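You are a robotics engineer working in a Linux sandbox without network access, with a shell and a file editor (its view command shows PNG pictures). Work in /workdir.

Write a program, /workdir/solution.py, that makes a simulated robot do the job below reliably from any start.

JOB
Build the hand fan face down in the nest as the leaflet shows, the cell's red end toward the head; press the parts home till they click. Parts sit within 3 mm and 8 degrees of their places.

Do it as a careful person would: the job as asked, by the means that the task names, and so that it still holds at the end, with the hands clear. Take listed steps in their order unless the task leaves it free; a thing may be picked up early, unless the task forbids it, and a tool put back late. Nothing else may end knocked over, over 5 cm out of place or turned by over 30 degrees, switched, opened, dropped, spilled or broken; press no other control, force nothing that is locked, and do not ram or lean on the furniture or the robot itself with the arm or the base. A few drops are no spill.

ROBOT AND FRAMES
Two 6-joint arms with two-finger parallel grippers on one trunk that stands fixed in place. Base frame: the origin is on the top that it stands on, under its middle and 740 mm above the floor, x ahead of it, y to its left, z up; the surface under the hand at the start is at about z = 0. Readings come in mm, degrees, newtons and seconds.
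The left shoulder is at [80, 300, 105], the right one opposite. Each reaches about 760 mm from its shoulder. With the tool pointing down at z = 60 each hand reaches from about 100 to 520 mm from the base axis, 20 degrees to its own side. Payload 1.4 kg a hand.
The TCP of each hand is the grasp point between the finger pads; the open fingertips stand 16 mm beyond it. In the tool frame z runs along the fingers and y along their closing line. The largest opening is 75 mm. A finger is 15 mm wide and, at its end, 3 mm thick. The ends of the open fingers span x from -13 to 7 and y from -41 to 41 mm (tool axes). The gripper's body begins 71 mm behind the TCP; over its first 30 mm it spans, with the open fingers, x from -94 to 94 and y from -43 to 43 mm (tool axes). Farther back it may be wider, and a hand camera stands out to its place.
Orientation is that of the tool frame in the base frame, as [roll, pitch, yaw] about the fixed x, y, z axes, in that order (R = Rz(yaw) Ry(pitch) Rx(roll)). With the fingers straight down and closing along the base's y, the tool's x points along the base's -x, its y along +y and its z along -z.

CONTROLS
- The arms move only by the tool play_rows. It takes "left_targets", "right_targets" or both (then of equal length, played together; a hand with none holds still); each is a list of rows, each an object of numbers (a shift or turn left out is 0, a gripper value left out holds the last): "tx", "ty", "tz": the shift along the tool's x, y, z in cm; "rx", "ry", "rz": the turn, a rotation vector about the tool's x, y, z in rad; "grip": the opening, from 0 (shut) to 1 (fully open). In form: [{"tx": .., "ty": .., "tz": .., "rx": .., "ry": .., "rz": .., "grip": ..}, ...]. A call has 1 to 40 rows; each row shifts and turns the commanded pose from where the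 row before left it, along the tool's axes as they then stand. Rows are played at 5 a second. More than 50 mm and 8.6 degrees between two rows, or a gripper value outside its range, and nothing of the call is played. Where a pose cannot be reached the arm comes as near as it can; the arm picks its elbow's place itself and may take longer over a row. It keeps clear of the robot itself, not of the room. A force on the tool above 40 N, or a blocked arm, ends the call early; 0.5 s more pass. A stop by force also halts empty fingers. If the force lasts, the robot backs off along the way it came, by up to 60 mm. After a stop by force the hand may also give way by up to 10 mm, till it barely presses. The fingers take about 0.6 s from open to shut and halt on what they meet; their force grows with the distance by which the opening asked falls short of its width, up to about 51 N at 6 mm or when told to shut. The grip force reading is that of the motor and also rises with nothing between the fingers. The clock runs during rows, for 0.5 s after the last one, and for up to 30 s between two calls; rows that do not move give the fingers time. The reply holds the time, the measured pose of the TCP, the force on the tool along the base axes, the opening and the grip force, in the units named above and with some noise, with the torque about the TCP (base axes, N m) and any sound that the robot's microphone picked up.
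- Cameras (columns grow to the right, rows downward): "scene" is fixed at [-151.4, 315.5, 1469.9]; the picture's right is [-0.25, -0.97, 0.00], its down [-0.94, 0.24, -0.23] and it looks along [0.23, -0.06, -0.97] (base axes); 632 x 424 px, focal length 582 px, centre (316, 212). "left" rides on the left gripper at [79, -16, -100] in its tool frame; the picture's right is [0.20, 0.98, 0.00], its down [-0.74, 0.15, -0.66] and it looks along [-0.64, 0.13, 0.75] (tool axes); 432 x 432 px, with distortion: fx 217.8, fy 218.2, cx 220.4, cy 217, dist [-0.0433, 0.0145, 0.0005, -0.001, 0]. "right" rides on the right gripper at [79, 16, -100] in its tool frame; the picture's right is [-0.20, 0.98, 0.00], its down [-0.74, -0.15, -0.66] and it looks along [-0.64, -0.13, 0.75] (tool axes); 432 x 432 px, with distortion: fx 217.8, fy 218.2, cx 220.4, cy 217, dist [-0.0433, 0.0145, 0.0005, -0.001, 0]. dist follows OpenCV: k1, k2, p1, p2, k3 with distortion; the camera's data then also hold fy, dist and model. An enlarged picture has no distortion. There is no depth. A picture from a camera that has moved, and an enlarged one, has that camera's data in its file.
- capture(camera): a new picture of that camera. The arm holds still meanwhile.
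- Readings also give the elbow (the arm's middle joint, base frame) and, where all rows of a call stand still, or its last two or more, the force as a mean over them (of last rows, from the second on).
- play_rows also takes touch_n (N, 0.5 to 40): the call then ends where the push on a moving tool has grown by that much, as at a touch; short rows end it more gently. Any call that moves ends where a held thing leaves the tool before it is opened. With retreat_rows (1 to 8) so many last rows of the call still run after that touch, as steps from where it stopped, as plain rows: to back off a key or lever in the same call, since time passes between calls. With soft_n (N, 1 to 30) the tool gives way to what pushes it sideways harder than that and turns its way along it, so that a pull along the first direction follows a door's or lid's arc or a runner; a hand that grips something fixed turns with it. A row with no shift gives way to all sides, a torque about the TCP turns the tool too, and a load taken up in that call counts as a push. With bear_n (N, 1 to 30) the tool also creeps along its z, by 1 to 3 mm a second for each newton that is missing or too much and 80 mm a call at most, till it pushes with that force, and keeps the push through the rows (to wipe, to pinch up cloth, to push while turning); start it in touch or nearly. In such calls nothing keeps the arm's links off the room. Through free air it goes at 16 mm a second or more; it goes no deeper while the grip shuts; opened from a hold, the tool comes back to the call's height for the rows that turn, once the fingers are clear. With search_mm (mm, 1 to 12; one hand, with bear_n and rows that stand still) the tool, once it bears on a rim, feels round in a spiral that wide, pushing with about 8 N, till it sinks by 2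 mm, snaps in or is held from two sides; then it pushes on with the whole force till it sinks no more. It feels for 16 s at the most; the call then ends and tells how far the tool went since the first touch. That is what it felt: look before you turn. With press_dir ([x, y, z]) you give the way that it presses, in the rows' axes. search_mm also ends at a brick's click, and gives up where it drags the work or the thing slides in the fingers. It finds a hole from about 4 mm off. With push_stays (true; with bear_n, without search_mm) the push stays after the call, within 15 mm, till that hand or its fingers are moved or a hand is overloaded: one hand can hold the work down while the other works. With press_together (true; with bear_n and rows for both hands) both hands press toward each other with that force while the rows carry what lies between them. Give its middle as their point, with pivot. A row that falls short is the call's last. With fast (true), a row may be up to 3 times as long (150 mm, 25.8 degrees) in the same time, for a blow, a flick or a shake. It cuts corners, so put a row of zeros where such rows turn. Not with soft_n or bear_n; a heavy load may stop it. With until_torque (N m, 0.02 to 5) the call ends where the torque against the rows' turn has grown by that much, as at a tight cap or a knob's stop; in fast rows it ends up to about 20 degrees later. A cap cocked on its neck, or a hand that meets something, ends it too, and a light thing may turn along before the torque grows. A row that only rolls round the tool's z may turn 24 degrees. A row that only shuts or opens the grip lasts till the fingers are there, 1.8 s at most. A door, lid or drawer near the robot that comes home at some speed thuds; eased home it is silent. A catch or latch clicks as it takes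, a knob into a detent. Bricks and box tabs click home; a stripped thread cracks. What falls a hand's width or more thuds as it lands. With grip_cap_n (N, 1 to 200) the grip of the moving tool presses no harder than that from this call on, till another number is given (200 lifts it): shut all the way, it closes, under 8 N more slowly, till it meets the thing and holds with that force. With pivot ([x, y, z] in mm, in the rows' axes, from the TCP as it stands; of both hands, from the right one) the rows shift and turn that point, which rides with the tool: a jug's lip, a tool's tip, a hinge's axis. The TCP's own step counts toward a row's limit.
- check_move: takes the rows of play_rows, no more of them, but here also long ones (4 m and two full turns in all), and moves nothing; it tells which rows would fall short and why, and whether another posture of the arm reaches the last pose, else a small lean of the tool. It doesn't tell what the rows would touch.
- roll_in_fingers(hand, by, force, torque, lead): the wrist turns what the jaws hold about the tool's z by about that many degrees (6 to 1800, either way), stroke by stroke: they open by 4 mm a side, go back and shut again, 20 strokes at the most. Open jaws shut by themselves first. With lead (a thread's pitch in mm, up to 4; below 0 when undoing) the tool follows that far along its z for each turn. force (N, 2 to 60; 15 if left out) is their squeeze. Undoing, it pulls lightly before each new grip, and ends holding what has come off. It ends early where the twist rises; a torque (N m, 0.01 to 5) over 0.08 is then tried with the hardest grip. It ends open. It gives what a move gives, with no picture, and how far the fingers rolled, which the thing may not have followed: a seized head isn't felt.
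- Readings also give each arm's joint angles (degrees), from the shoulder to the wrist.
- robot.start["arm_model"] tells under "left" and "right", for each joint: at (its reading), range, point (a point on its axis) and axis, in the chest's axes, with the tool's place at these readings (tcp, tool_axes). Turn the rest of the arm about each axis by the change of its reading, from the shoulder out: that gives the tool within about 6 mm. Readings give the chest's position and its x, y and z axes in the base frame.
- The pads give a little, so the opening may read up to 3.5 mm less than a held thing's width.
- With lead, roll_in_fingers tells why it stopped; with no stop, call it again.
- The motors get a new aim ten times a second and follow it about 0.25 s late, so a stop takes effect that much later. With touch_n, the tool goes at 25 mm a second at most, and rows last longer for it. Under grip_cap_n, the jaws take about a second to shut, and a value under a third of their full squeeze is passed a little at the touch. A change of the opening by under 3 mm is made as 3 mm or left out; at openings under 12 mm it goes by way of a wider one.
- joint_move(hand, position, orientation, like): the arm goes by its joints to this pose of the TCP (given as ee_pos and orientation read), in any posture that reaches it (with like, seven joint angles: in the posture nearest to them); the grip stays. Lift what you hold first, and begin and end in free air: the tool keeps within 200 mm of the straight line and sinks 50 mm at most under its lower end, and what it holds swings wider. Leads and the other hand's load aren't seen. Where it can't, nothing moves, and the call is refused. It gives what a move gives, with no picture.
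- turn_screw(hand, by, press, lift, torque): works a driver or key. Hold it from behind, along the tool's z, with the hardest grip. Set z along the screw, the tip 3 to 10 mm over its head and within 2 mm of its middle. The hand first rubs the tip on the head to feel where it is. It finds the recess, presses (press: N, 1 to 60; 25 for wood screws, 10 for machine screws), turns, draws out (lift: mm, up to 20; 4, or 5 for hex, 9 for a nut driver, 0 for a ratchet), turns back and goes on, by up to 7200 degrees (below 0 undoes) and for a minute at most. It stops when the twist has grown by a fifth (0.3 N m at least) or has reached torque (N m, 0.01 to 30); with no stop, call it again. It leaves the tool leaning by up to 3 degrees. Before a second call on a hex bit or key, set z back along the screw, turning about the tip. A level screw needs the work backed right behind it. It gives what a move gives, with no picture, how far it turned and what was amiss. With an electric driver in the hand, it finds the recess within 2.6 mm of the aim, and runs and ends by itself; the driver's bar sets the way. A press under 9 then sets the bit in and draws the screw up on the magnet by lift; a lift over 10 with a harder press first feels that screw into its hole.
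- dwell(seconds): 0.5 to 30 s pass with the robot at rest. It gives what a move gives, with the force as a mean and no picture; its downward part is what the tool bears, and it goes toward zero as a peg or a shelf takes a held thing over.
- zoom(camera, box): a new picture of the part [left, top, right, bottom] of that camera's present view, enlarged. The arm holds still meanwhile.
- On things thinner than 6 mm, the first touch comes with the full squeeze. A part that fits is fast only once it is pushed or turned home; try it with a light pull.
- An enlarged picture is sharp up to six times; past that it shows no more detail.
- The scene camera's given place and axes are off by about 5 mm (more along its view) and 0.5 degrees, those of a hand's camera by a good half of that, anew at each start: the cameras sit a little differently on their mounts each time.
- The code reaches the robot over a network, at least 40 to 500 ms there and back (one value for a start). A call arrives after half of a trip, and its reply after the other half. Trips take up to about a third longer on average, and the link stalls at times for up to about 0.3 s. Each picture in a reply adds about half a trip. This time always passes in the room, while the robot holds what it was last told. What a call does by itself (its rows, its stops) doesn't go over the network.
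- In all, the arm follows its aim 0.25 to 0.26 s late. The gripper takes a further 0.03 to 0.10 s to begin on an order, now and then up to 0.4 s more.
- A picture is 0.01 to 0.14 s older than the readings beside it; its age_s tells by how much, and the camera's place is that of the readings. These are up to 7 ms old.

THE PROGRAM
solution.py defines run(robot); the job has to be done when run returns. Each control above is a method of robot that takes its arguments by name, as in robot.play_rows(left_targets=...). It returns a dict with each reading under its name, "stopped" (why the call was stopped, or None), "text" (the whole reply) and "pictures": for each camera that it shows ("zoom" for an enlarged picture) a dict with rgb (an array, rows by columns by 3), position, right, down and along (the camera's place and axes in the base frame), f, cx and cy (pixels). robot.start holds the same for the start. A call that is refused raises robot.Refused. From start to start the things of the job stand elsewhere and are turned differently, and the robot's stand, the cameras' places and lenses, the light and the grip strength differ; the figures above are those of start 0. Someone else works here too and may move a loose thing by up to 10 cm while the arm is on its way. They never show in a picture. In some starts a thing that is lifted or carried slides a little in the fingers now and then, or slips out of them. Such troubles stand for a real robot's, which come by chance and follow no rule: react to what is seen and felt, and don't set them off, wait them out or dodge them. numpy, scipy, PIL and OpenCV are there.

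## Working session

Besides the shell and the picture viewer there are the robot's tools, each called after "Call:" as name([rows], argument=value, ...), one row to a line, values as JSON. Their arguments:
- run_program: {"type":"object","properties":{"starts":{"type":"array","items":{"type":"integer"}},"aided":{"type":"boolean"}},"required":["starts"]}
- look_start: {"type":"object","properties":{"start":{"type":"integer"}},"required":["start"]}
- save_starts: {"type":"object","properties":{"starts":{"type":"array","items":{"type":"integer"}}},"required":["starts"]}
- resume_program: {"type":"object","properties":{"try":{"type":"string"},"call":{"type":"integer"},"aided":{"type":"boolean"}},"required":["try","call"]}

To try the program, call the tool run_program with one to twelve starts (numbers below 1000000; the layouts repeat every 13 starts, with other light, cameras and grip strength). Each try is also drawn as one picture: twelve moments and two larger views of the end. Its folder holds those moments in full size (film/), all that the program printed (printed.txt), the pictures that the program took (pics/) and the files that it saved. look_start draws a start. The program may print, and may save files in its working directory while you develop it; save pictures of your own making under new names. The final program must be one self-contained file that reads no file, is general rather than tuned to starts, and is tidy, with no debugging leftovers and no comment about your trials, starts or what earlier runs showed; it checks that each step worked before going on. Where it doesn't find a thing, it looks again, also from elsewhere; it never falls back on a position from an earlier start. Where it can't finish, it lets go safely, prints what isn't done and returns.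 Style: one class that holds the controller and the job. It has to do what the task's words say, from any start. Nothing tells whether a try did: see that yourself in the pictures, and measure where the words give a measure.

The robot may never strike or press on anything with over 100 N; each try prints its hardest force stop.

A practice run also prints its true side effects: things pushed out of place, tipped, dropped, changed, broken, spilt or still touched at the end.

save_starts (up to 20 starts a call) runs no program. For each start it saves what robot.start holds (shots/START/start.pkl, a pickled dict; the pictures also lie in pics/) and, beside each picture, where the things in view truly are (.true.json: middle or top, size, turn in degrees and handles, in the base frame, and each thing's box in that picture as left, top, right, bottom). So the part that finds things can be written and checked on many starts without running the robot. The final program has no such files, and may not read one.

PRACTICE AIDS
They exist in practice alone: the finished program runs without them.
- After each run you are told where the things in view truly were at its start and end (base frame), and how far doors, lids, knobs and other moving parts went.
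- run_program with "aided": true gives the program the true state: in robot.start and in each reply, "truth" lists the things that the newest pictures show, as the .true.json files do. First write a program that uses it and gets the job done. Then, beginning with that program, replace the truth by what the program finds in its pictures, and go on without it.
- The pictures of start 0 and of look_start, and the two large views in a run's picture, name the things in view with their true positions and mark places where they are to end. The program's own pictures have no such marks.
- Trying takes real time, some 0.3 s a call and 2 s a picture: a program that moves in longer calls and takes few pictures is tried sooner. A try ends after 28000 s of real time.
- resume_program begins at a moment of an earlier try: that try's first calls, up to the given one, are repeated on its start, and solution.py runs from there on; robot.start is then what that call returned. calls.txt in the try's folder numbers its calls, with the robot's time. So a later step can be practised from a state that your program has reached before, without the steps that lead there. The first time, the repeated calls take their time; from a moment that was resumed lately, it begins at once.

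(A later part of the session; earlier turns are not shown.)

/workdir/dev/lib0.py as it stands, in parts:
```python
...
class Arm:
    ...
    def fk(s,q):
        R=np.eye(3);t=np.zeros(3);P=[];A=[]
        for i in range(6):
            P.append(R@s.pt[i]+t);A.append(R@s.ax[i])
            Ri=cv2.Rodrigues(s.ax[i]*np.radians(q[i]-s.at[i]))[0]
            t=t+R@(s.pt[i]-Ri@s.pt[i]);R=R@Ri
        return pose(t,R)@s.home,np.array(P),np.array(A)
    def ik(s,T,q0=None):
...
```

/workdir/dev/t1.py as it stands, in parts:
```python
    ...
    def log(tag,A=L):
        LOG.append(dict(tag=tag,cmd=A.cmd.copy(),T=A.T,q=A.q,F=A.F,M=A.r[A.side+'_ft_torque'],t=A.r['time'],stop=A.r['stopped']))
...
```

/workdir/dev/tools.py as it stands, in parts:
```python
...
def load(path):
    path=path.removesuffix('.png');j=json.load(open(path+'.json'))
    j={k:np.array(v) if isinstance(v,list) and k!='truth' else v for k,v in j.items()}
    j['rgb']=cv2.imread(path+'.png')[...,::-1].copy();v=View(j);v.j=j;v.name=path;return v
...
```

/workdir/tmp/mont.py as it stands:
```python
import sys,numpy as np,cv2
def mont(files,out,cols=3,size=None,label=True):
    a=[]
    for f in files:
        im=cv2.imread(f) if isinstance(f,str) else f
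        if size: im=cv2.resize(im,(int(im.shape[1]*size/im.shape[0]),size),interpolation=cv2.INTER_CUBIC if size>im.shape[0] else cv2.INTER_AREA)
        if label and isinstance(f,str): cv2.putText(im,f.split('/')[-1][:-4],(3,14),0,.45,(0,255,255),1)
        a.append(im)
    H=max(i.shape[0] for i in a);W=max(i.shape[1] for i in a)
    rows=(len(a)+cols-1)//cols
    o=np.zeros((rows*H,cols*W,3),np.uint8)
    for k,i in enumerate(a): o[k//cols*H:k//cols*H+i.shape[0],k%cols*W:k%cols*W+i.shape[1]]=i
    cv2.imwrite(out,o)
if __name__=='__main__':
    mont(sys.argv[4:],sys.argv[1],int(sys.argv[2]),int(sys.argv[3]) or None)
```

View /workdir/tmp/a.png

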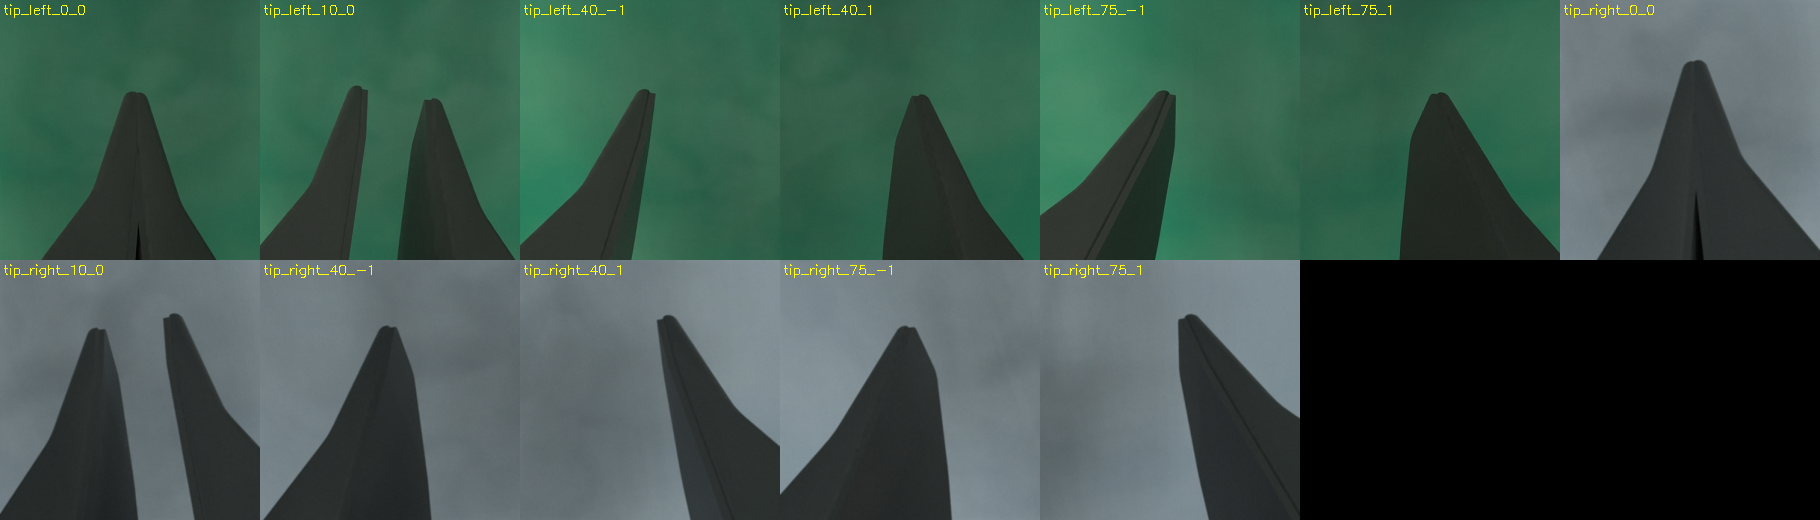

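```bash
cd /workdir && cat > tmp/a011b.py <<'E'
exec(open('dev/tools.py').read())
import types
ns={};exec(open('dev/lib0.py').read(),ns)
for s in (5,7,8):
    rb=types.SimpleNamespace(start=pickle.load(open(f'shots/{s}/start.pkl','rb')))
    A=ns['Arm'](rb,'right')
    L=json.load(open(f'runs/011_start{s}/log.json'))
    print('start',s)
    if s==5: print(A.pt,A.ax,A.rng,A.at)
    for l in L:
        l['qc']=A.ik(np.array(l['cmd']))[0];l['qt']=A.ik(np.array(l['T']))[0]
    for blk in range(2):
      for kind in('app','down'):
        for m in range(3):
            S=[l for l in L if l['tag']==f'{kind}{m}'][blk*5:blk*5+5]
            E=np.array([l['qc']-l['qt'] for l in S]);print(blk,kind,m,E.mean(0),E.std(0))
      a=[l for l in L if l['tag']=='app0'][blk*5];b=[l for l in L if l['tag']=='down0'][blk*5];print('  q',a['qc'],'down dq',b['qc']-a['qc'], 'ik-read',a['qt']-a['q'])
    if s==5:
      for l in L:
        if l['tag'] in('pre','press','up'):
            X,P,Ax=A.fk(l['qt']);J=np.vstack([np.cross(Ax,X[:3,3]-P).T/1000,Ax.T])
            print(l['tag'],l['qc']-l['qt'],-J.T@np.r_[l['F'],l['M']])
E
python3 tmp/a011b.py; python3 -c "
import pickle;s=pickle.load(open('/workdir/shots/5/start.pkl','rb'));print(s.keys());print(s['text']);print(s['arm_model']['left'])"
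```

```text
start 5
[[  60.  -300.1   64. ]
 [  80.  -299.9  104.9]
 [ 196.7 -299.   341.8]
 [ 448.3 -297.   359.9]
 [ 486.  -296.8  284.9]
 [ 445.6 -296.7  250.6]] [[ 0.    0.    1.  ]
 [-0.01  1.    0.  ]
 [-0.01  1.    0.  ]
 [-0.01  1.    0.  ]
 [-1.   -0.01  0.02]
 [-0.02  0.01 -1.  ]] [[-148.  173.]
 [ -88.  118.]
 [   2.  175.]
 [ -88.   88.]
 [   2.  178.]
 [-118.  118.]] [ 0.45 26.23 73.41 81.73 89.32  0.62]
0 app 0 [ 0.27 -0.01  0.48 -0.38  0.41  0.43] [0.09 0.32 0.21 0.16 0.08 0.19]
0 app 1 [ 0.23 -0.02  0.58 -0.42  0.52  0.41] [0.05 0.12 0.16 0.06 0.05 0.15]
0 app 2 [ 0.16 -0.18  0.78 -0.54  0.65  0.3 ] [0.07 0.1  0.2  0.24 0.09 0.13]
0 down 0 [ 0.27  0.46  0.55 -0.46  0.43  0.44] [0.05 0.06 0.16 0.16 0.06 0.15]
0 down 1 [ 0.2   0.49  0.6  -0.44  0.51  0.34] [0.05 0.16 0.13 0.12 0.08 0.1 ]
0 down 2 [ 0.03  0.29  0.97 -0.65  0.53  0.23] [0.04 0.06 0.16 0.15 0.11 0.11]
  q [-32.22  16.08 103.55  60.36  90.   -32.22] down dq [-0.    0.77  1.84 -2.61 -0.   -0.  ] ik-read [ 0.06 -0.08  0.06 -0.04 -0.01 -0.04]
1 app 0 [ 0.16 -0.28  1.16 -0.56  0.48  0.17] [0.16 0.14 0.12 0.14 0.14 0.14]
1 app 1 [ 0.17 -0.28  1.4  -0.88  0.53  0.25] [0.05 0.14 0.15 0.15 0.06 0.08]
1 app 2 [-0.08 -0.37  1.26 -0.68  0.6  -0.1 ] [0.19 0.08 0.2  0.28 0.07 0.26]
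1 down 0 [ 0.12 -0.25  1.27 -0.68  0.54  0.16] [0.12 0.13 0.08 0.14 0.12 0.09]
1 down 1 [ 0.13 -0.18  1.33 -0.85  0.55  0.17] [0.06 0.19 0.11 0.15 0.06 0.12]
1 down 2 [-0.15 -0.2   1.28 -0.78  0.57 -0.15] [0.16 0.1  0.11 0.1  0.1  0.27]
  q [  2.22 -10.7  131.4   59.29  90.   -57.78] down dq [-0.    0.94  2.12 -3.06 -0.   -0.  ] ik-read [-0.05 -0.02 -0.09 -0.   -0.03  0.05]
pre [-0.85 -0.24  0.15 -0.55  0.23 -0.45] [ 0.02 -0.07 -0.22 -0.16 -0.02  0.01]
press [-0.81 -0.14  0.46 -0.74  0.25 -0.41] [-0.13 -0.22 -0.54 -0.28  0.13 -0.03]
press [-0.83 -0.    0.78 -0.8   0.2  -0.53] [ 0.01 -0.06 -0.42 -0.35 -0.04  0.01]
press [-0.81 -0.07  1.02 -0.68  0.23 -0.51] [-0.06  0.01 -0.02 -0.07  0.04 -0.01]
press [-0.77  0.03  1.21 -0.96  0.23 -0.57] [ 0.13  0.21  0.2  -0.13 -0.14  0.06]
press [-0.82  0.04  1.02 -0.69  0.25 -0.62] [-0.13  0.25  0.51  0.16  0.1   0.01]
press [-0.7   0.01  1.01 -0.75  0.23 -0.6 ] [-0.1   0.12  0.27  0.07  0.12 -0.01]
press [-0.75  0.03  1.09 -0.75  0.24 -0.65] [-0.09  0.15  0.22  0.06  0.07  0.01]
press [-0.82  0.22  1.32 -1.17  0.24 -0.62] [-0.2   0.79  0.96 -0.09  0.16 -0.01]
press [-0.76  0.45  1.61 -1.69  0.24 -0.66] [-0.13  1.16  1.45 -0.05  0.06  0.01]
press [-0.76  0.69  1.88 -2.19  0.24 -0.66] [-0.1   1.23  1.22 -0.42  0.02  0.01]
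press [-0.78  0.87  2.17 -2.66  0.24 -0.68] [-0.05  1.57  1.79 -0.3   0.03 -0.03]
press [-0.73  1.13  2.41 -3.16  0.24 -0.63] [-0.26  1.91  2.33 -0.21  0.12 -0.04]
press [-0.73  1.38  2.68 -3.69  0.24 -0.63] [-0.31  2.24  2.47 -0.52  0.18 -0.07]
press [-0.78  1.61  2.95 -4.19  0.24 -0.68] [ 0.03  2.44  2.48 -0.76 -0.07  0.03]
up [-0.81 -1.05  0.28 -0.06  0.21 -0.71] [-0.02 -0.11  0.14  0.33  0.01  0.01]
start 7
0 app 0 [ 0.33  0.08  0.46 -0.38  0.46  0.55] [0.06 0.39 0.24 0.09 0.1  0.15]
0 app 1 [ 0.29 -0.08  0.52 -0.7   0.47  0.45] [0.1  0.08 0.31 0.19 0.08 0.11]
0 app 2 [ 0.12 -0.3   0.97 -1.01  0.71  0.21] [0.08 0.11 0.19 0.2  0.14 0.17]
0 down 0 [ 0.26  0.61  0.39 -0.39  0.45  0.48] [0.1  0.25 0.24 0.07 0.1  0.14]
0 down 1 [ 0.2   0.34  0.86 -0.72  0.48  0.34] [0.07 0.1  0.17 0.15 0.07 0.08]
0 down 2 [ 0.08  0.17  1.28 -1.02  0.63  0.14] [0.12 0.15 0.19 0.19 0.19 0.2 ]
  q [-32.27  16.14 103.51  60.36  90.   -32.27] down dq [-0.    0.77  1.84 -2.61  0.   -0.  ] ik-read [-0.07 -0.03 -0.03 -0.01  0.05 -0.07]
1 app 0 [ 0.15 -0.31  1.29 -0.8   0.62  0.27] [0.23 0.11 0.22 0.11 0.14 0.15]
1 app 1 [ 0.33 -0.34  1.29 -0.92  0.71  0.39] [0.16 0.16 0.24 0.24 0.13 0.21]
1 app 2 [ 0.08 -0.24  1.17 -0.78  0.57  0.02] [0.13 0.13 0.22 0.14 0.05 0.12]
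1 down 0 [ 0.07 -0.18  1.2  -0.8   0.59  0.17] [0.21 0.18 0.07 0.07 0.06 0.13]
1 down 1 [ 0.28 -0.12  1.47 -1.02  0.69  0.28] [0.14 0.12 0.19 0.27 0.11 0.22]
1 down 2 [-0.15 -0.29  1.4  -0.79  0.58 -0.29] [0.18 0.16 0.18 0.21 0.03 0.16]
  q [  2.14 -10.68 131.41  59.26  90.   -57.86] down dq [-0.    0.94  2.12 -3.06 -0.   -0.  ] ik-read [-0.06  0.03 -0.04  0.01 -0.07 -0.06]
start 8
0 app 0 [ 0.32  0.04  0.49 -0.48  0.36  0.32] [0.08 0.33 0.17 0.1  0.12 0.08]
0 app 1 [ 0.29 -0.06  0.62 -0.65  0.44  0.37] [0.08 0.19 0.23 0.07 0.13 0.05]
0 app 2 [ 0.21 -0.12  0.92 -0.96  0.47  0.23] [0.07 0.07 0.22 0.26 0.12 0.19]
0 down 0 [ 0.26  0.54  0.63 -0.66  0.35  0.28] [0.06 0.07 0.12 0.15 0.11 0.05]
0 down 1 [ 0.24  0.4   0.75 -0.71  0.45  0.3 ] [0.07 0.14 0.22 0.15 0.1  0.04]
0 down 2 [ 0.19  0.33  1.04 -0.93  0.47  0.24] [0.04 0.11 0.13 0.11 0.13 0.12]
  q [-32.2   16.15 103.52  60.33  90.   -32.2 ] down dq [-0.    0.77  1.84 -2.61 -0.   -0.  ] ik-read [-0.01  0.09 -0.05  0.05 -0.01 -0.01]
1 app 0 [ 0.48 -0.22  1.17 -0.77  0.55  0.44] [0.15 0.11 0.08 0.1  0.1  0.16]
1 app 1 [ 0.27 -0.07  1.3  -1.04  0.57  0.27] [0.07 0.17 0.09 0.15 0.08 0.14]
1 app 2 [ 0.11 -0.2   1.25 -0.94  0.64  0.11] [0.21 0.16 0.13 0.11 0.04 0.24]
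1 down 0 [ 0.35 -0.19  1.28 -0.89  0.56  0.31] [0.16 0.17 0.06 0.14 0.1  0.16]
1 down 1 [ 0.25  0.01  1.39 -1.13  0.54  0.21] [0.08 0.15 0.18 0.22 0.08 0.09]
1 down 2 [ 0.14 -0.15  1.32 -0.94  0.66  0.1 ] [0.19 0.09 0.05 0.13 0.08 0.24]
  q [  2.21 -10.63 131.4   59.23  90.   -57.79] down dq [-0.    0.94  2.12 -3.06 -0.   -0.  ] ik-read [ 0.    0.11 -0.07 -0.04  0.    0.1 ]
dict_keys(['stopped', 'text', 'time', 'left_ee_pos', 'left_orientation', 'left_wrist_force', 'left_ft_torque', 'left_grip_width', 'left_gripper_force', 'left_joint angles', 'left_elbow', 'right_ee_pos', 'right_orientation', 'right_wrist_force', 'right_ft_torque', 'right_grip_width', 'right_gripper_force', 'right_joint angles', 'right_elbow', 'chest position', 'chest axes', 'pictures', 'arm_model'])
time: 0.0
left_ee_pos: [396.6, 294.6, 114.9]
left_orientation: [-179.4, -1.1, -179.8]
left_wrist_force: [-0.1, 0.7, -0.8]
left_ft_torque: [-0.02, -0.01, 0.01]
left_grip_width: 74.9
left_gripper_force: 0.2
left_joint angles: [0.5, 25.4, 0.0, 76.0, 79.7, 89.4, 0.7]
left_elbow: [193.0, 299.0, 343.8]
right_ee_pos: [398.6, -294.9, 120.9]
right_orientation: [179.3, -1.4, 179.8]
right_wrist_force: [-0.4, 0.0, 0.2]
right_ft_torque: [-0.04, 0.02, -0.02]
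right_grip_width: 74.9
right_gripper_force: 0.0
right_joint angles: [0.5, 26.2, 0.0, 73.4, 81.7, 89.3, 0.6]
right_elbow: [197.0, -299.2, 342.1]
chest position: [0.0, -0.1, 104.9]
chest axes: [[1.0, 0.0, 0.0], [0.0, 1.0, 0.0], [0.0, 0.0, 1.0]]
{'at': [0.53, 25.38, 0.0, 75.98, 79.72, 89.43, 0.68], 'range': [[-148.0, 173.0], [-88.0, 118.0], [0.0, 0.0], [2.0, 175.0], [-88.0, 88.0], [2.0, 178.0], [-118.0, 118.0]], 'point': [[60.0, 300.0, -40.9], [80.0, 299.8, 0.0], [80.0, 299.8, 0.0], [193.2, 298.7, 238.6], [445.2, 296.4, 249.1], [483.3, 296.1, 174.4], [443.1, 296.1, 139.8]], 'axis': [[0.0, 0.0, -1.0], [0.0092, 1.0, 0.0], [0.0, 0.0, 0.0], [0.0092, 1.0, 0.0], [0.0092, 1.0, 0.0], [0.9998, -0.0092, -0.0189], [0.019, 0.0098, 0.9998]], 'slides': [False, False, False, False, False, False, False], 'tcp': [396.6, 294.7, 9.7], 'tool_axes': [[-0.9998, -0.0026, 0.019], [-0.0028, 0.9999, -0.0098], [-0.019, -0.0098, -0.9998]]}
```

```bash
cd /workdir
python3 -c "
import json
for t in json.load(open('shots/5/pics/000_scene.true.json'))['things'] if isinstance(json.load(open('shots/5/pics/000_scene.true.json')),dict) else json.load(open('shots/5/pics/000_scene.true.json')): print(t)
" 2>&1 | cut -c1-330; ls runs/007_start5/my runs/008_start4/my runs/009_start11/my | grep -v json | tr '\n' ' '; cat tmp/mont.py
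```

```text
{'name': 'front housing', 'centre': [280.0, 80.0, 13.0], 'size': [59.0, 59.0, 26.0], 'yaw': -155.0, 'tilt': 0, 'foot_top_z': [0.0, 26.0], 'box': [317, 234, 343, 261]}
{'name': 'ceramic cooler tile', 'centre': [292.0, 454.0, 16.0], 'size': [20.0, 20.0, 4.0], 'yaw': -105.0, 'tilt': 0, 'foot_top_z': [14.0, 18.0]}
{'name': 'round grille', 'centre': [188.0, 36.0, 6.0], 'size': [54.0, 54.0, 13.0], 'yaw': -30.0, 'tilt': 0, 'foot_top_z': [0.0, 13.0], 'box': [311, 280, 334, 303]}
{'name': 'copper heat sink', 'centre': [375.0, 290.0, 5.0], 'size': [20.0, 20.0, 9.0], 'yaw': -134.0, 'tilt': 0, 'foot_top_z': [0.0, 9.0], 'box': [277, 169, 286, 179]}
{'name': 'small motor', 'centre': [396.0, 190.0, 8.0], 'size': [15.0, 15.0, 21.0], 'yaw': 122.0, 'tilt': 90, 'foot_top_z': [0.0, 15.0], 'box': [316, 184, 322, 193]}
{'name': 'small rotor', 'centre': [316.0, 284.0, 8.0], 'size': [39.0, 39.0, 17.0], 'yaw': -62.0, 'tilt': 0, 'foot_top_z': [0.0, 17.0], 'box': [262, 185, 278, 200]}
{'name': 'bare frame', 'centre': [407.0, 482.0, 9.0], 'size': [54.0, 157.0, 17.0], 'yaw': 159.0, 'tilt': 0, 'foot_top_z': [0.0, 17.0], 'box': [232, 130, 250, 150]}
{'name': 'driver board', 'centre': [280.0, 406.0, 19.0], 'size': [26.0, 22.0, 10.0], 'yaw': -105.0, 'tilt': 0, 'foot_top_z': [14.0, 24.0]}
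{'name': 'banded cell', 'centre': [249.0, 261.0, 9.0], 'size': [18.0, 65.0, 18.0], 'yaw': 0.0, 'tilt': 0, 'foot_top_z': [0.0, 18.0], 'box': [248, 208, 273, 228]}
{'name': 'cell clamp', 'centre': [35.0, 129.0, 6.0], 'size': [25.0, 14.0, 12.0], 'yaw': 171.0, 'tilt': 0, 'foot_top_z': [0.0, 12.0], 'box': [243, 316, 255, 330]}
{'name': 'wire loop', 'centre': [266.0, 358.0, 16.0], 'size': [31.0, 33.0, 4.0], 'yaw': -105.0, 'tilt': 0, 'foot_top_z': [13.0, 18.0], 'box': [227, 183, 241, 196]}
{'name': 'open back shell', 'centre': [425.0, -9.0, 17.0], 'size': [62.0, 160.0, 45.0], 'yaw': 7.0, 'tilt': 6, 'foot_top_z': [-14.0, 49.0], 'box': [363, 195, 427, 242]}
{'name': 'trim ring', 'centre': [118.0, -157.0, 5.0], 'size': [59.0, 59.0, 11.0], 'yaw': 151.0, 'tilt': 0, 'foot_top_z': [0.0, 11.0], 'box': [364, 353, 392, 382]}
{'name': 'parts pallet', 'centre': [280.0, 406.0, 8.0], 'size': [150.0, 56.0, 16.0], 'yaw': -105.0, 'tilt': 0, 'foot_top_z': [0.0, 16.0], 'box': [218, 172, 249, 206]}
{'name': 'carton of trim rings', 'centre': [599.0, -345.0, 55.0], 'size': [170.0, 220.0, 110.0], 'yaw': -88.0, 'tilt': 0, 'foot_top_z': [0.0, 110.0], 'box': [507, 169, 629, 297]}
{'name': 'hand fan leaflet', 'centre': [604.0, 160.0, 133.0], 'size': [420.0, 193.0, 265.0], 'yaw': -91.0, 'tilt': 0, 'foot_top_z': [0.0, 265.0], 'box': [301, 10, 487, 205]}
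runs/007_start5/my: board0.png board1.png board2.png board3.png cell0.png cell1.png cell2.png cell3.png clamp0.png clamp1.png clamp2.png clamp3.png frame0.png frame1.png frame2.png frame3.png grille0.png grille1.png grille2.png grille3.png grip0.png grip1.png housing0.png housing1.png housing2.png housing3.png loop0.png loop1.png loop2.png loop3.png motor0.png motor1.png motor2.png motor3.png rotor0.png rotor1.png rotor2.png rotor3.png shell0.png sink0.png sink1.png sink2.png sink3.png tile0.png tile1.png tile2.png tile3.png  runs/008_start4/my: cell0.png cell1.png clamp0.png clamp1.png clamp2.png clamp3.png framea0.png framea1.png framea2.png framea3.png frameb0.png frameb1.png frameb2.png framec0.png framec1.png framec2.png loop0.png loop1.png loop2.png loop3.png nest0.png nest1.png nest2.png nest3.png ring0.png ring1.png ring2.png shell0.png shell1.png shell2.png  runs/009_start11/my: board.png cell.png frame0.png frame2.png g0_20a.png g0_20b.png g0_75a.png g0_75b.png g2_20a.png g2_20b.png g2_75a.png g2_75b.png grille.png housing.png loop.png motor.png ring.png rotor.png scene.png shell0.png shell2.png sink.png tile.png import sys,numpy as np,cv2
def mont(files,out,cols=3,size=None,label=True):
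    a=[]
    for f in files:
        im=cv2.imread(f) if isinstance(f,str) else f
        if size: im=cv2.resize(im,(int(im.shape[1]*size/im.shape[0]),size),interpolation=cv2.INTER_CUBIC if size>im.shape[0] else cv2.INTER_AREA)
        if label and isinstance(f,str): cv2.putText(im,f.split('/')[-1][:-4],(3,14),0,.45,(0,255,255),1)
        a.append(im)
    H=max(i.shape[0] for i in a);W=max(i.shape[1] for i in a)
    rows=(len(a)+cols-1)//cols
    o=np.zeros((rows*H,cols*W,3),np.uint8)
    for k,i in enumerate(a): o[k//cols*H:k//cols*H+i.shape[0],k%cols*W:k%cols*W+i.shape[1]]=i
    cv2.imwrite(out,o)
if __name__=='__main__':
    mont(sys.argv[4:],sys.argv[1],int(sys.argv[2]),int(sys.argv[3]) or None)
```

```bash
cd /workdir && python3 tmp/mont.py tmp/a.png 4 460 runs/007_start5/my/{housing,sink,rotor}?.png; cat runs/007_start5/my/housing0.json
```

```text
{"position": [260.0, 78.6, 145.5], "right": [0.5541, 0.8324, -0.0057], "down": [0.6273, -0.413, 0.6603], "along": [0.5473, -0.3694, -0.7511], "f": 374.2, "cx": 170.4, "cy": 386.1, "age_s": 0.077, "T": [[-0.7033775615777673, 0.7108122845676617, 0.0024293984061694337, 327.4], [0.7107821521912085, 0.7033730959130116, -0.007417551629703355, 32.3], [-0.0069812602979615525, -0.003490566350510937, -0.9999695385116514, 46.3], [0.0, 0.0, 0.0, 1.0]], "q": [45.0, 34.8, 76.9, 67.9, 89.8, -0.3]}
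```

View /workdir/tmp/a.png

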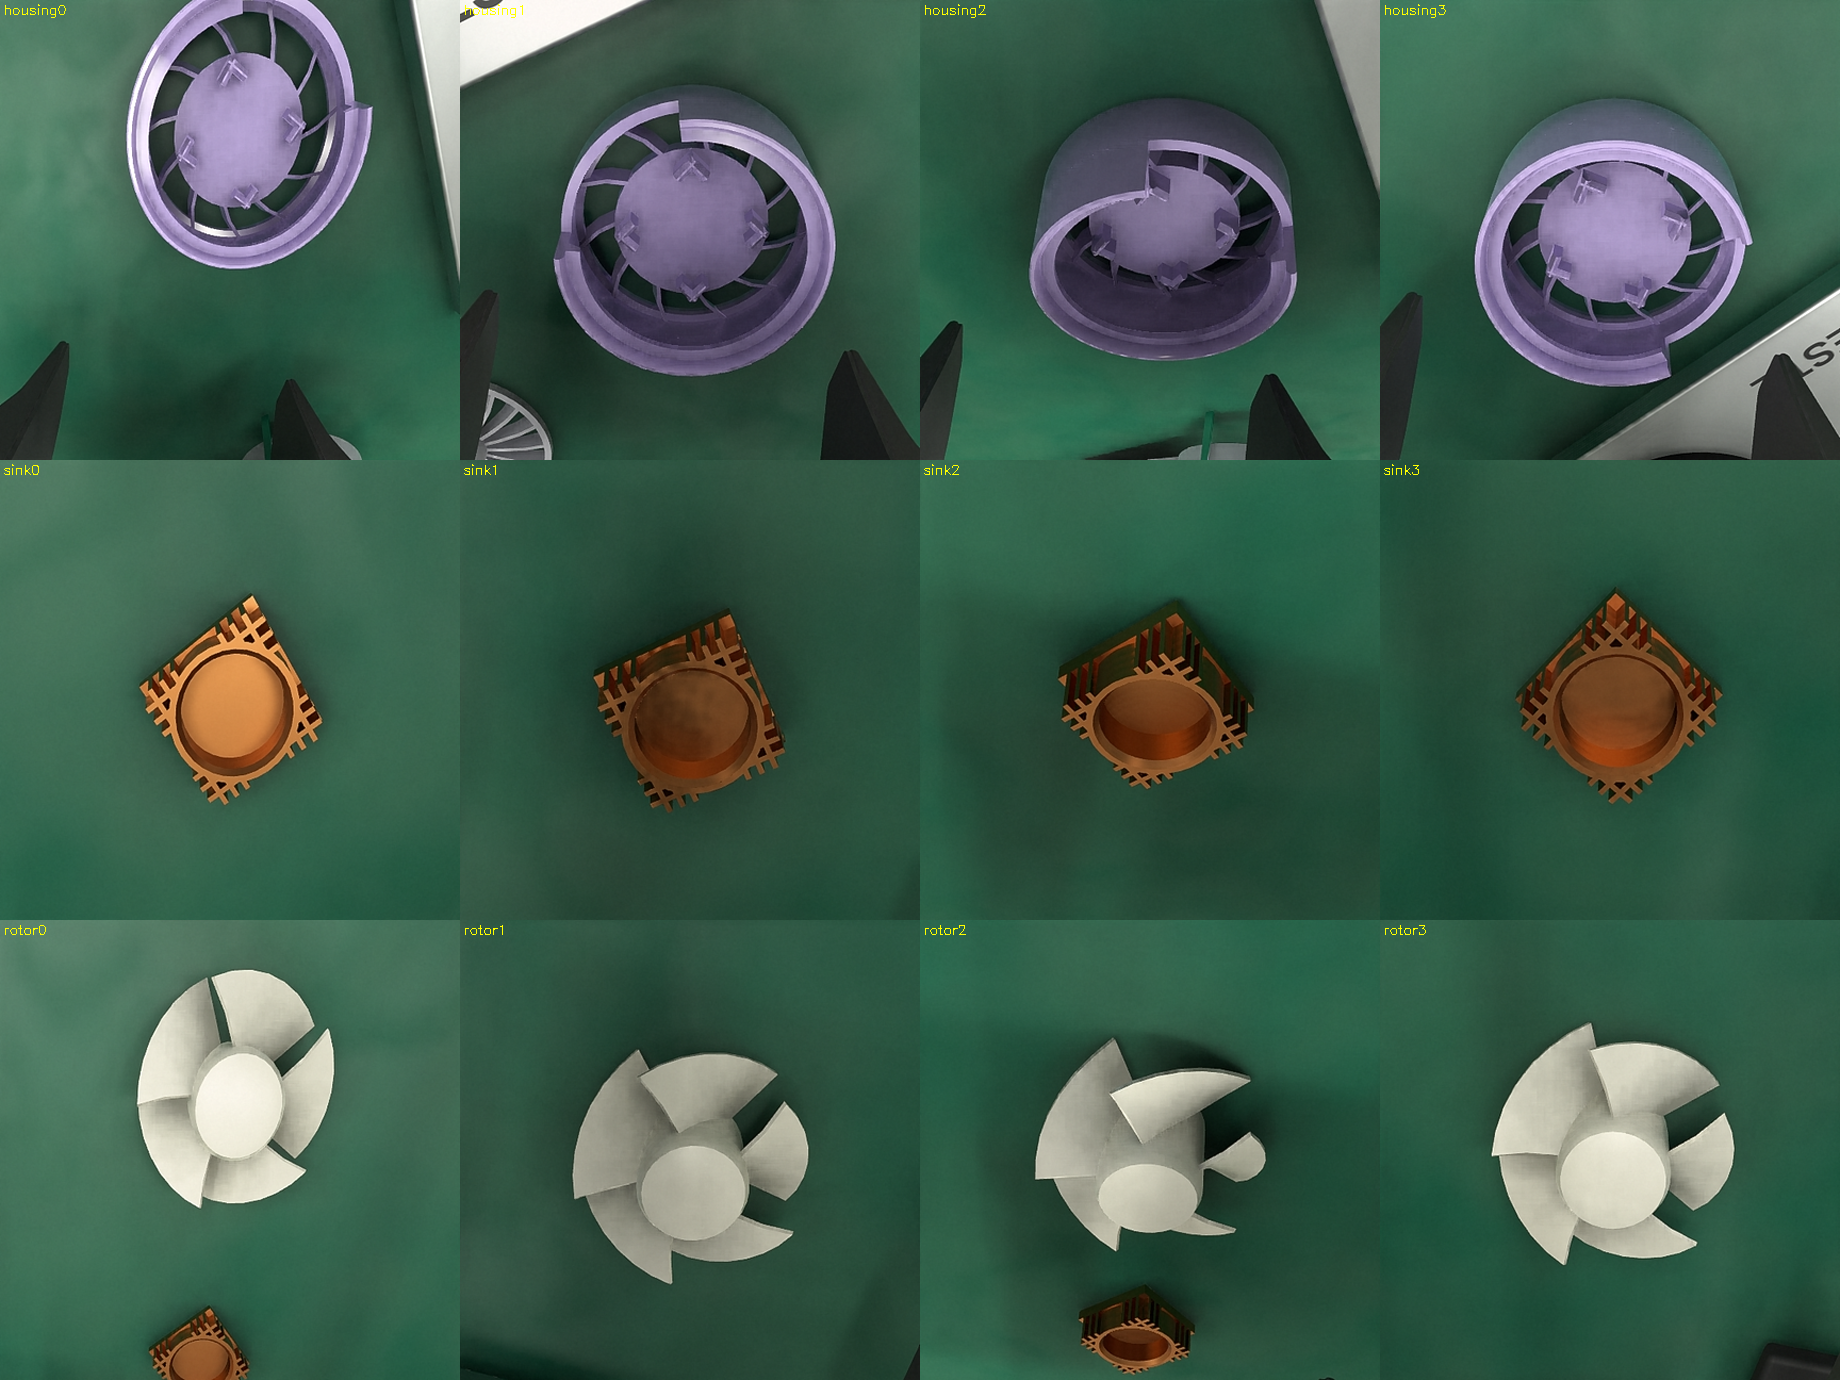

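```bash
cd /workdir && python3 tmp/mont.py tmp/a.png 4 460 runs/008_start4/my/frame{a0,a1,a2,a3,b0,b1,b2,c0,c1,c2}.png runs/008_start4/my/ring{0,2}.png
```

```text
(no output)
```

View /workdir/tmp/a.png

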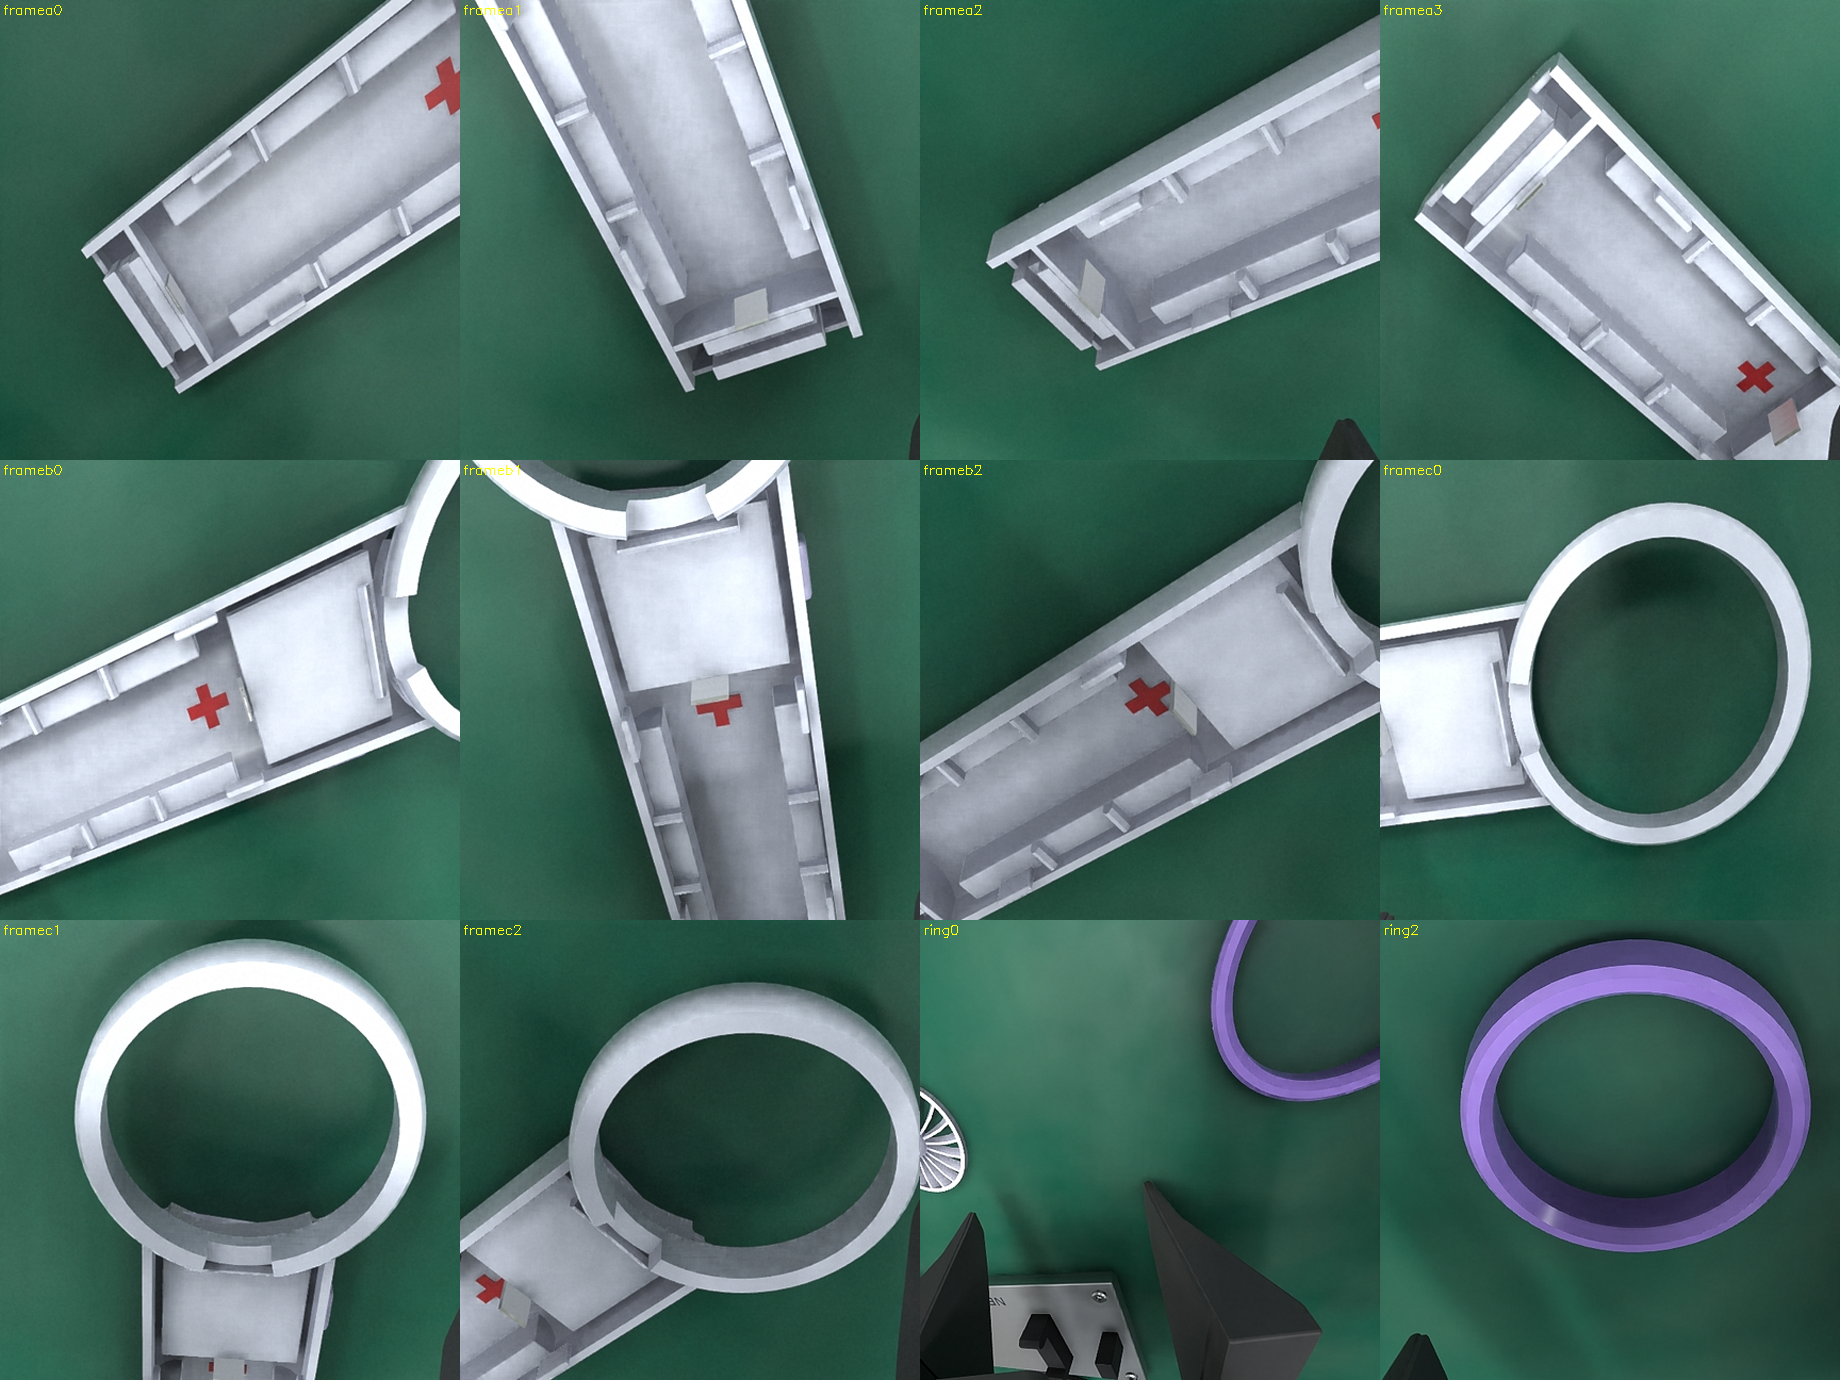

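```bash
mkdir -p /workdir/src && cd /workdir
python3 - <<'E'
import pickle,numpy as np
np.set_printoptions(precision=3,suppress=True)
R=[]
for s in range(13):
    st=pickle.load(open(f'/workdir/shots/{s}/start.pkl','rb'))
    for side in('left','right'):
        m=st['arm_model'][side];P=np.array(m['point'])+st['chest position'];A=np.array(m['axis']);tcp=np.array(m['tcp'])+st['chest position'];ax=np.array(m['tool_axes']).T
        W=P[5]+A[5]*((P[6]-P[5])@A[5])
        d=P[4]-P[3];u=P[3]-P[1]
        R.append([P[0][0],abs(P[0][1]),np.hypot(*(P[1]-P[0])[:2]),P[1][2],np.linalg.norm(u),np.linalg.norm(d),np.linalg.norm(W-P[4]),*(ax.T@(tcp-W)),m['at'][1]-np.degrees(np.arctan2(np.hypot(*u[:2]),u[2])),m['at'][1]+m['at'][3]-np.degrees(np.arctan2(np.hypot(*d[:2]),d[2]))])
R=np.array(R);print(R.mean(0),R.std(0))
for s in (0,5):
    st=pickle.load(open(f'/workdir/shots/{s}/start.pkl','rb'));print({k:v for k,v in st['pictures']['left'].items() if k!='rgb'})
from scipy.spatial.transform import Rotation as Rot
for s in range(13):
    st=pickle.load(open(f'/workdir/shots/{s}/start.pkl','rb'));o=[]
    for side in('left','right'):
        p=st['pictures'][side];m=st['arm_model'][side];ax=np.array(m['tool_axes']).T;tcp=np.array(m['tcp'])+st['chest position']
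        o+=[ax.T@(np.array(p['position'])-tcp),ax.T@np.array(p['along']),p['f']]
    print(s,*o)
E
```

```text
[ 60.023 300.     20.001 104.969 264.034 252.254  74.013  44.004  -0.014
 166.291   0.005  13.76 ] [0.125 0.092 0.    0.107 0.036 0.037 0.038 0.043 0.039 0.035 0.007 0.009]
{'position': array([321.2, 280.2, 213.7]), 'right': array([-0.207,  0.978, -0.004]), 'down': array([0.746, 0.161, 0.646]), 'along': array([ 0.633,  0.13 , -0.763]), 'f': 217.8, 'cx': 220.4, 'cy': 217.0, 'fy': 218.2, 'dist': array([-0.043,  0.015,  0.001, -0.001,  0.   ]), 'model': 'radial', 'age_s': 0.026}
{'position': array([319.6, 280.2, 216.2]), 'right': array([-0.205,  0.979, -0.005]), 'down': array([0.752, 0.16 , 0.64 ]), 'along': array([ 0.627,  0.128, -0.768]), 'f': 217.8, 'cx': 220.4, 'cy': 217.0, 'fy': 218.2, 'dist': array([-0.043,  0.015,  0.001, -0.001,  0.   ]), 'model': 'radial', 'age_s': 0.069}
0 [ 77.669 -15.772 -99.851] [-0.643  0.134  0.754] 217.8 [  79.156   15.744 -101.805] [-0.643 -0.133  0.754] 217.8
1 [ 80.018 -15.774 -99.853] [-0.643  0.133  0.754] 217.8 [  77.872   16.525 -101.693] [-0.643 -0.133  0.754] 217.8
2 [ 79.387 -17.719 -99.611] [-0.642  0.134  0.755] 217.8 [  79.023   16.964 -101.367] [-0.642 -0.133  0.755] 217.8
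3 [ 77.538 -15.85  -99.78 ] [-0.643  0.134  0.754] 217.8 [  78.935   15.767 -101.523] [-0.643 -0.133  0.755] 217.8
4 [ 77.55  -16.651 -99.793] [-0.643  0.133  0.754] 217.8 [  80.58    16.313 -100.175] [-0.644 -0.133  0.754] 217.8
5 [ 78.952 -15.179 -99.976] [-0.642  0.133  0.755] 217.8 [  78.225   16.048 -101.358] [-0.642 -0.133  0.755] 217.8
6 [  79.598  -17.038 -100.018] [-0.643  0.132  0.754] 217.8 [  78.846   16.741 -101.136] [-0.643 -0.134  0.754] 217.8
7 [ 79.535 -16.562 -99.838] [-0.644  0.133  0.753] 217.8 [  78.156   16.413 -101.142] [-0.644 -0.133  0.754] 217.8
8 [ 79.035 -17.006 -99.677] [-0.642  0.134  0.755] 217.8 [  78.314   16.96  -101.09 ] [-0.642 -0.133  0.755] 217.8
9 [ 77.793 -15.764 -99.984] [-0.643  0.134  0.754] 217.8 [  79.456   15.865 -101.768] [-0.643 -0.132  0.754] 217.8
10 [ 77.839 -16.853 -99.678] [-0.642  0.133  0.755] 217.8 [  79.524   16.045 -101.31 ] [-0.642 -0.133  0.755] 217.8
11 [  77.677  -15.828 -100.073] [-0.643  0.133  0.755] 217.8 [  79.099   15.777 -101.576] [-0.643 -0.133  0.755] 217.8
12 [  79.329  -16.672 -100.152] [-0.643  0.133  0.755] 217.8 [  78.352   16.735 -101.119] [-0.643 -0.134  0.754] 217.8
```

```bash
cd /workdir && python3 tmp/mont.py tmp/a.png 3 400 runs/009_start{2,3,4,9,11,12}/my/scene.png; python3 - <<'E'
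import json,numpy as np
P={}
for s in range(13):
    for t in json.load(open(f'/workdir/shots/{s}/pics/000_scene.true.json')):
        P.setdefault(t['name'],[]).append((s,*map(int,t['centre'][:2])))
for k,v in P.items(): print(k,' '.join(f'{s}:{x},{y}' for s,x,y in v))
E
```

```text
Traceback (most recent call last):
  File "<stdin>", line 5, in <module>
TypeError: string indices must be integers, not 'str'
```

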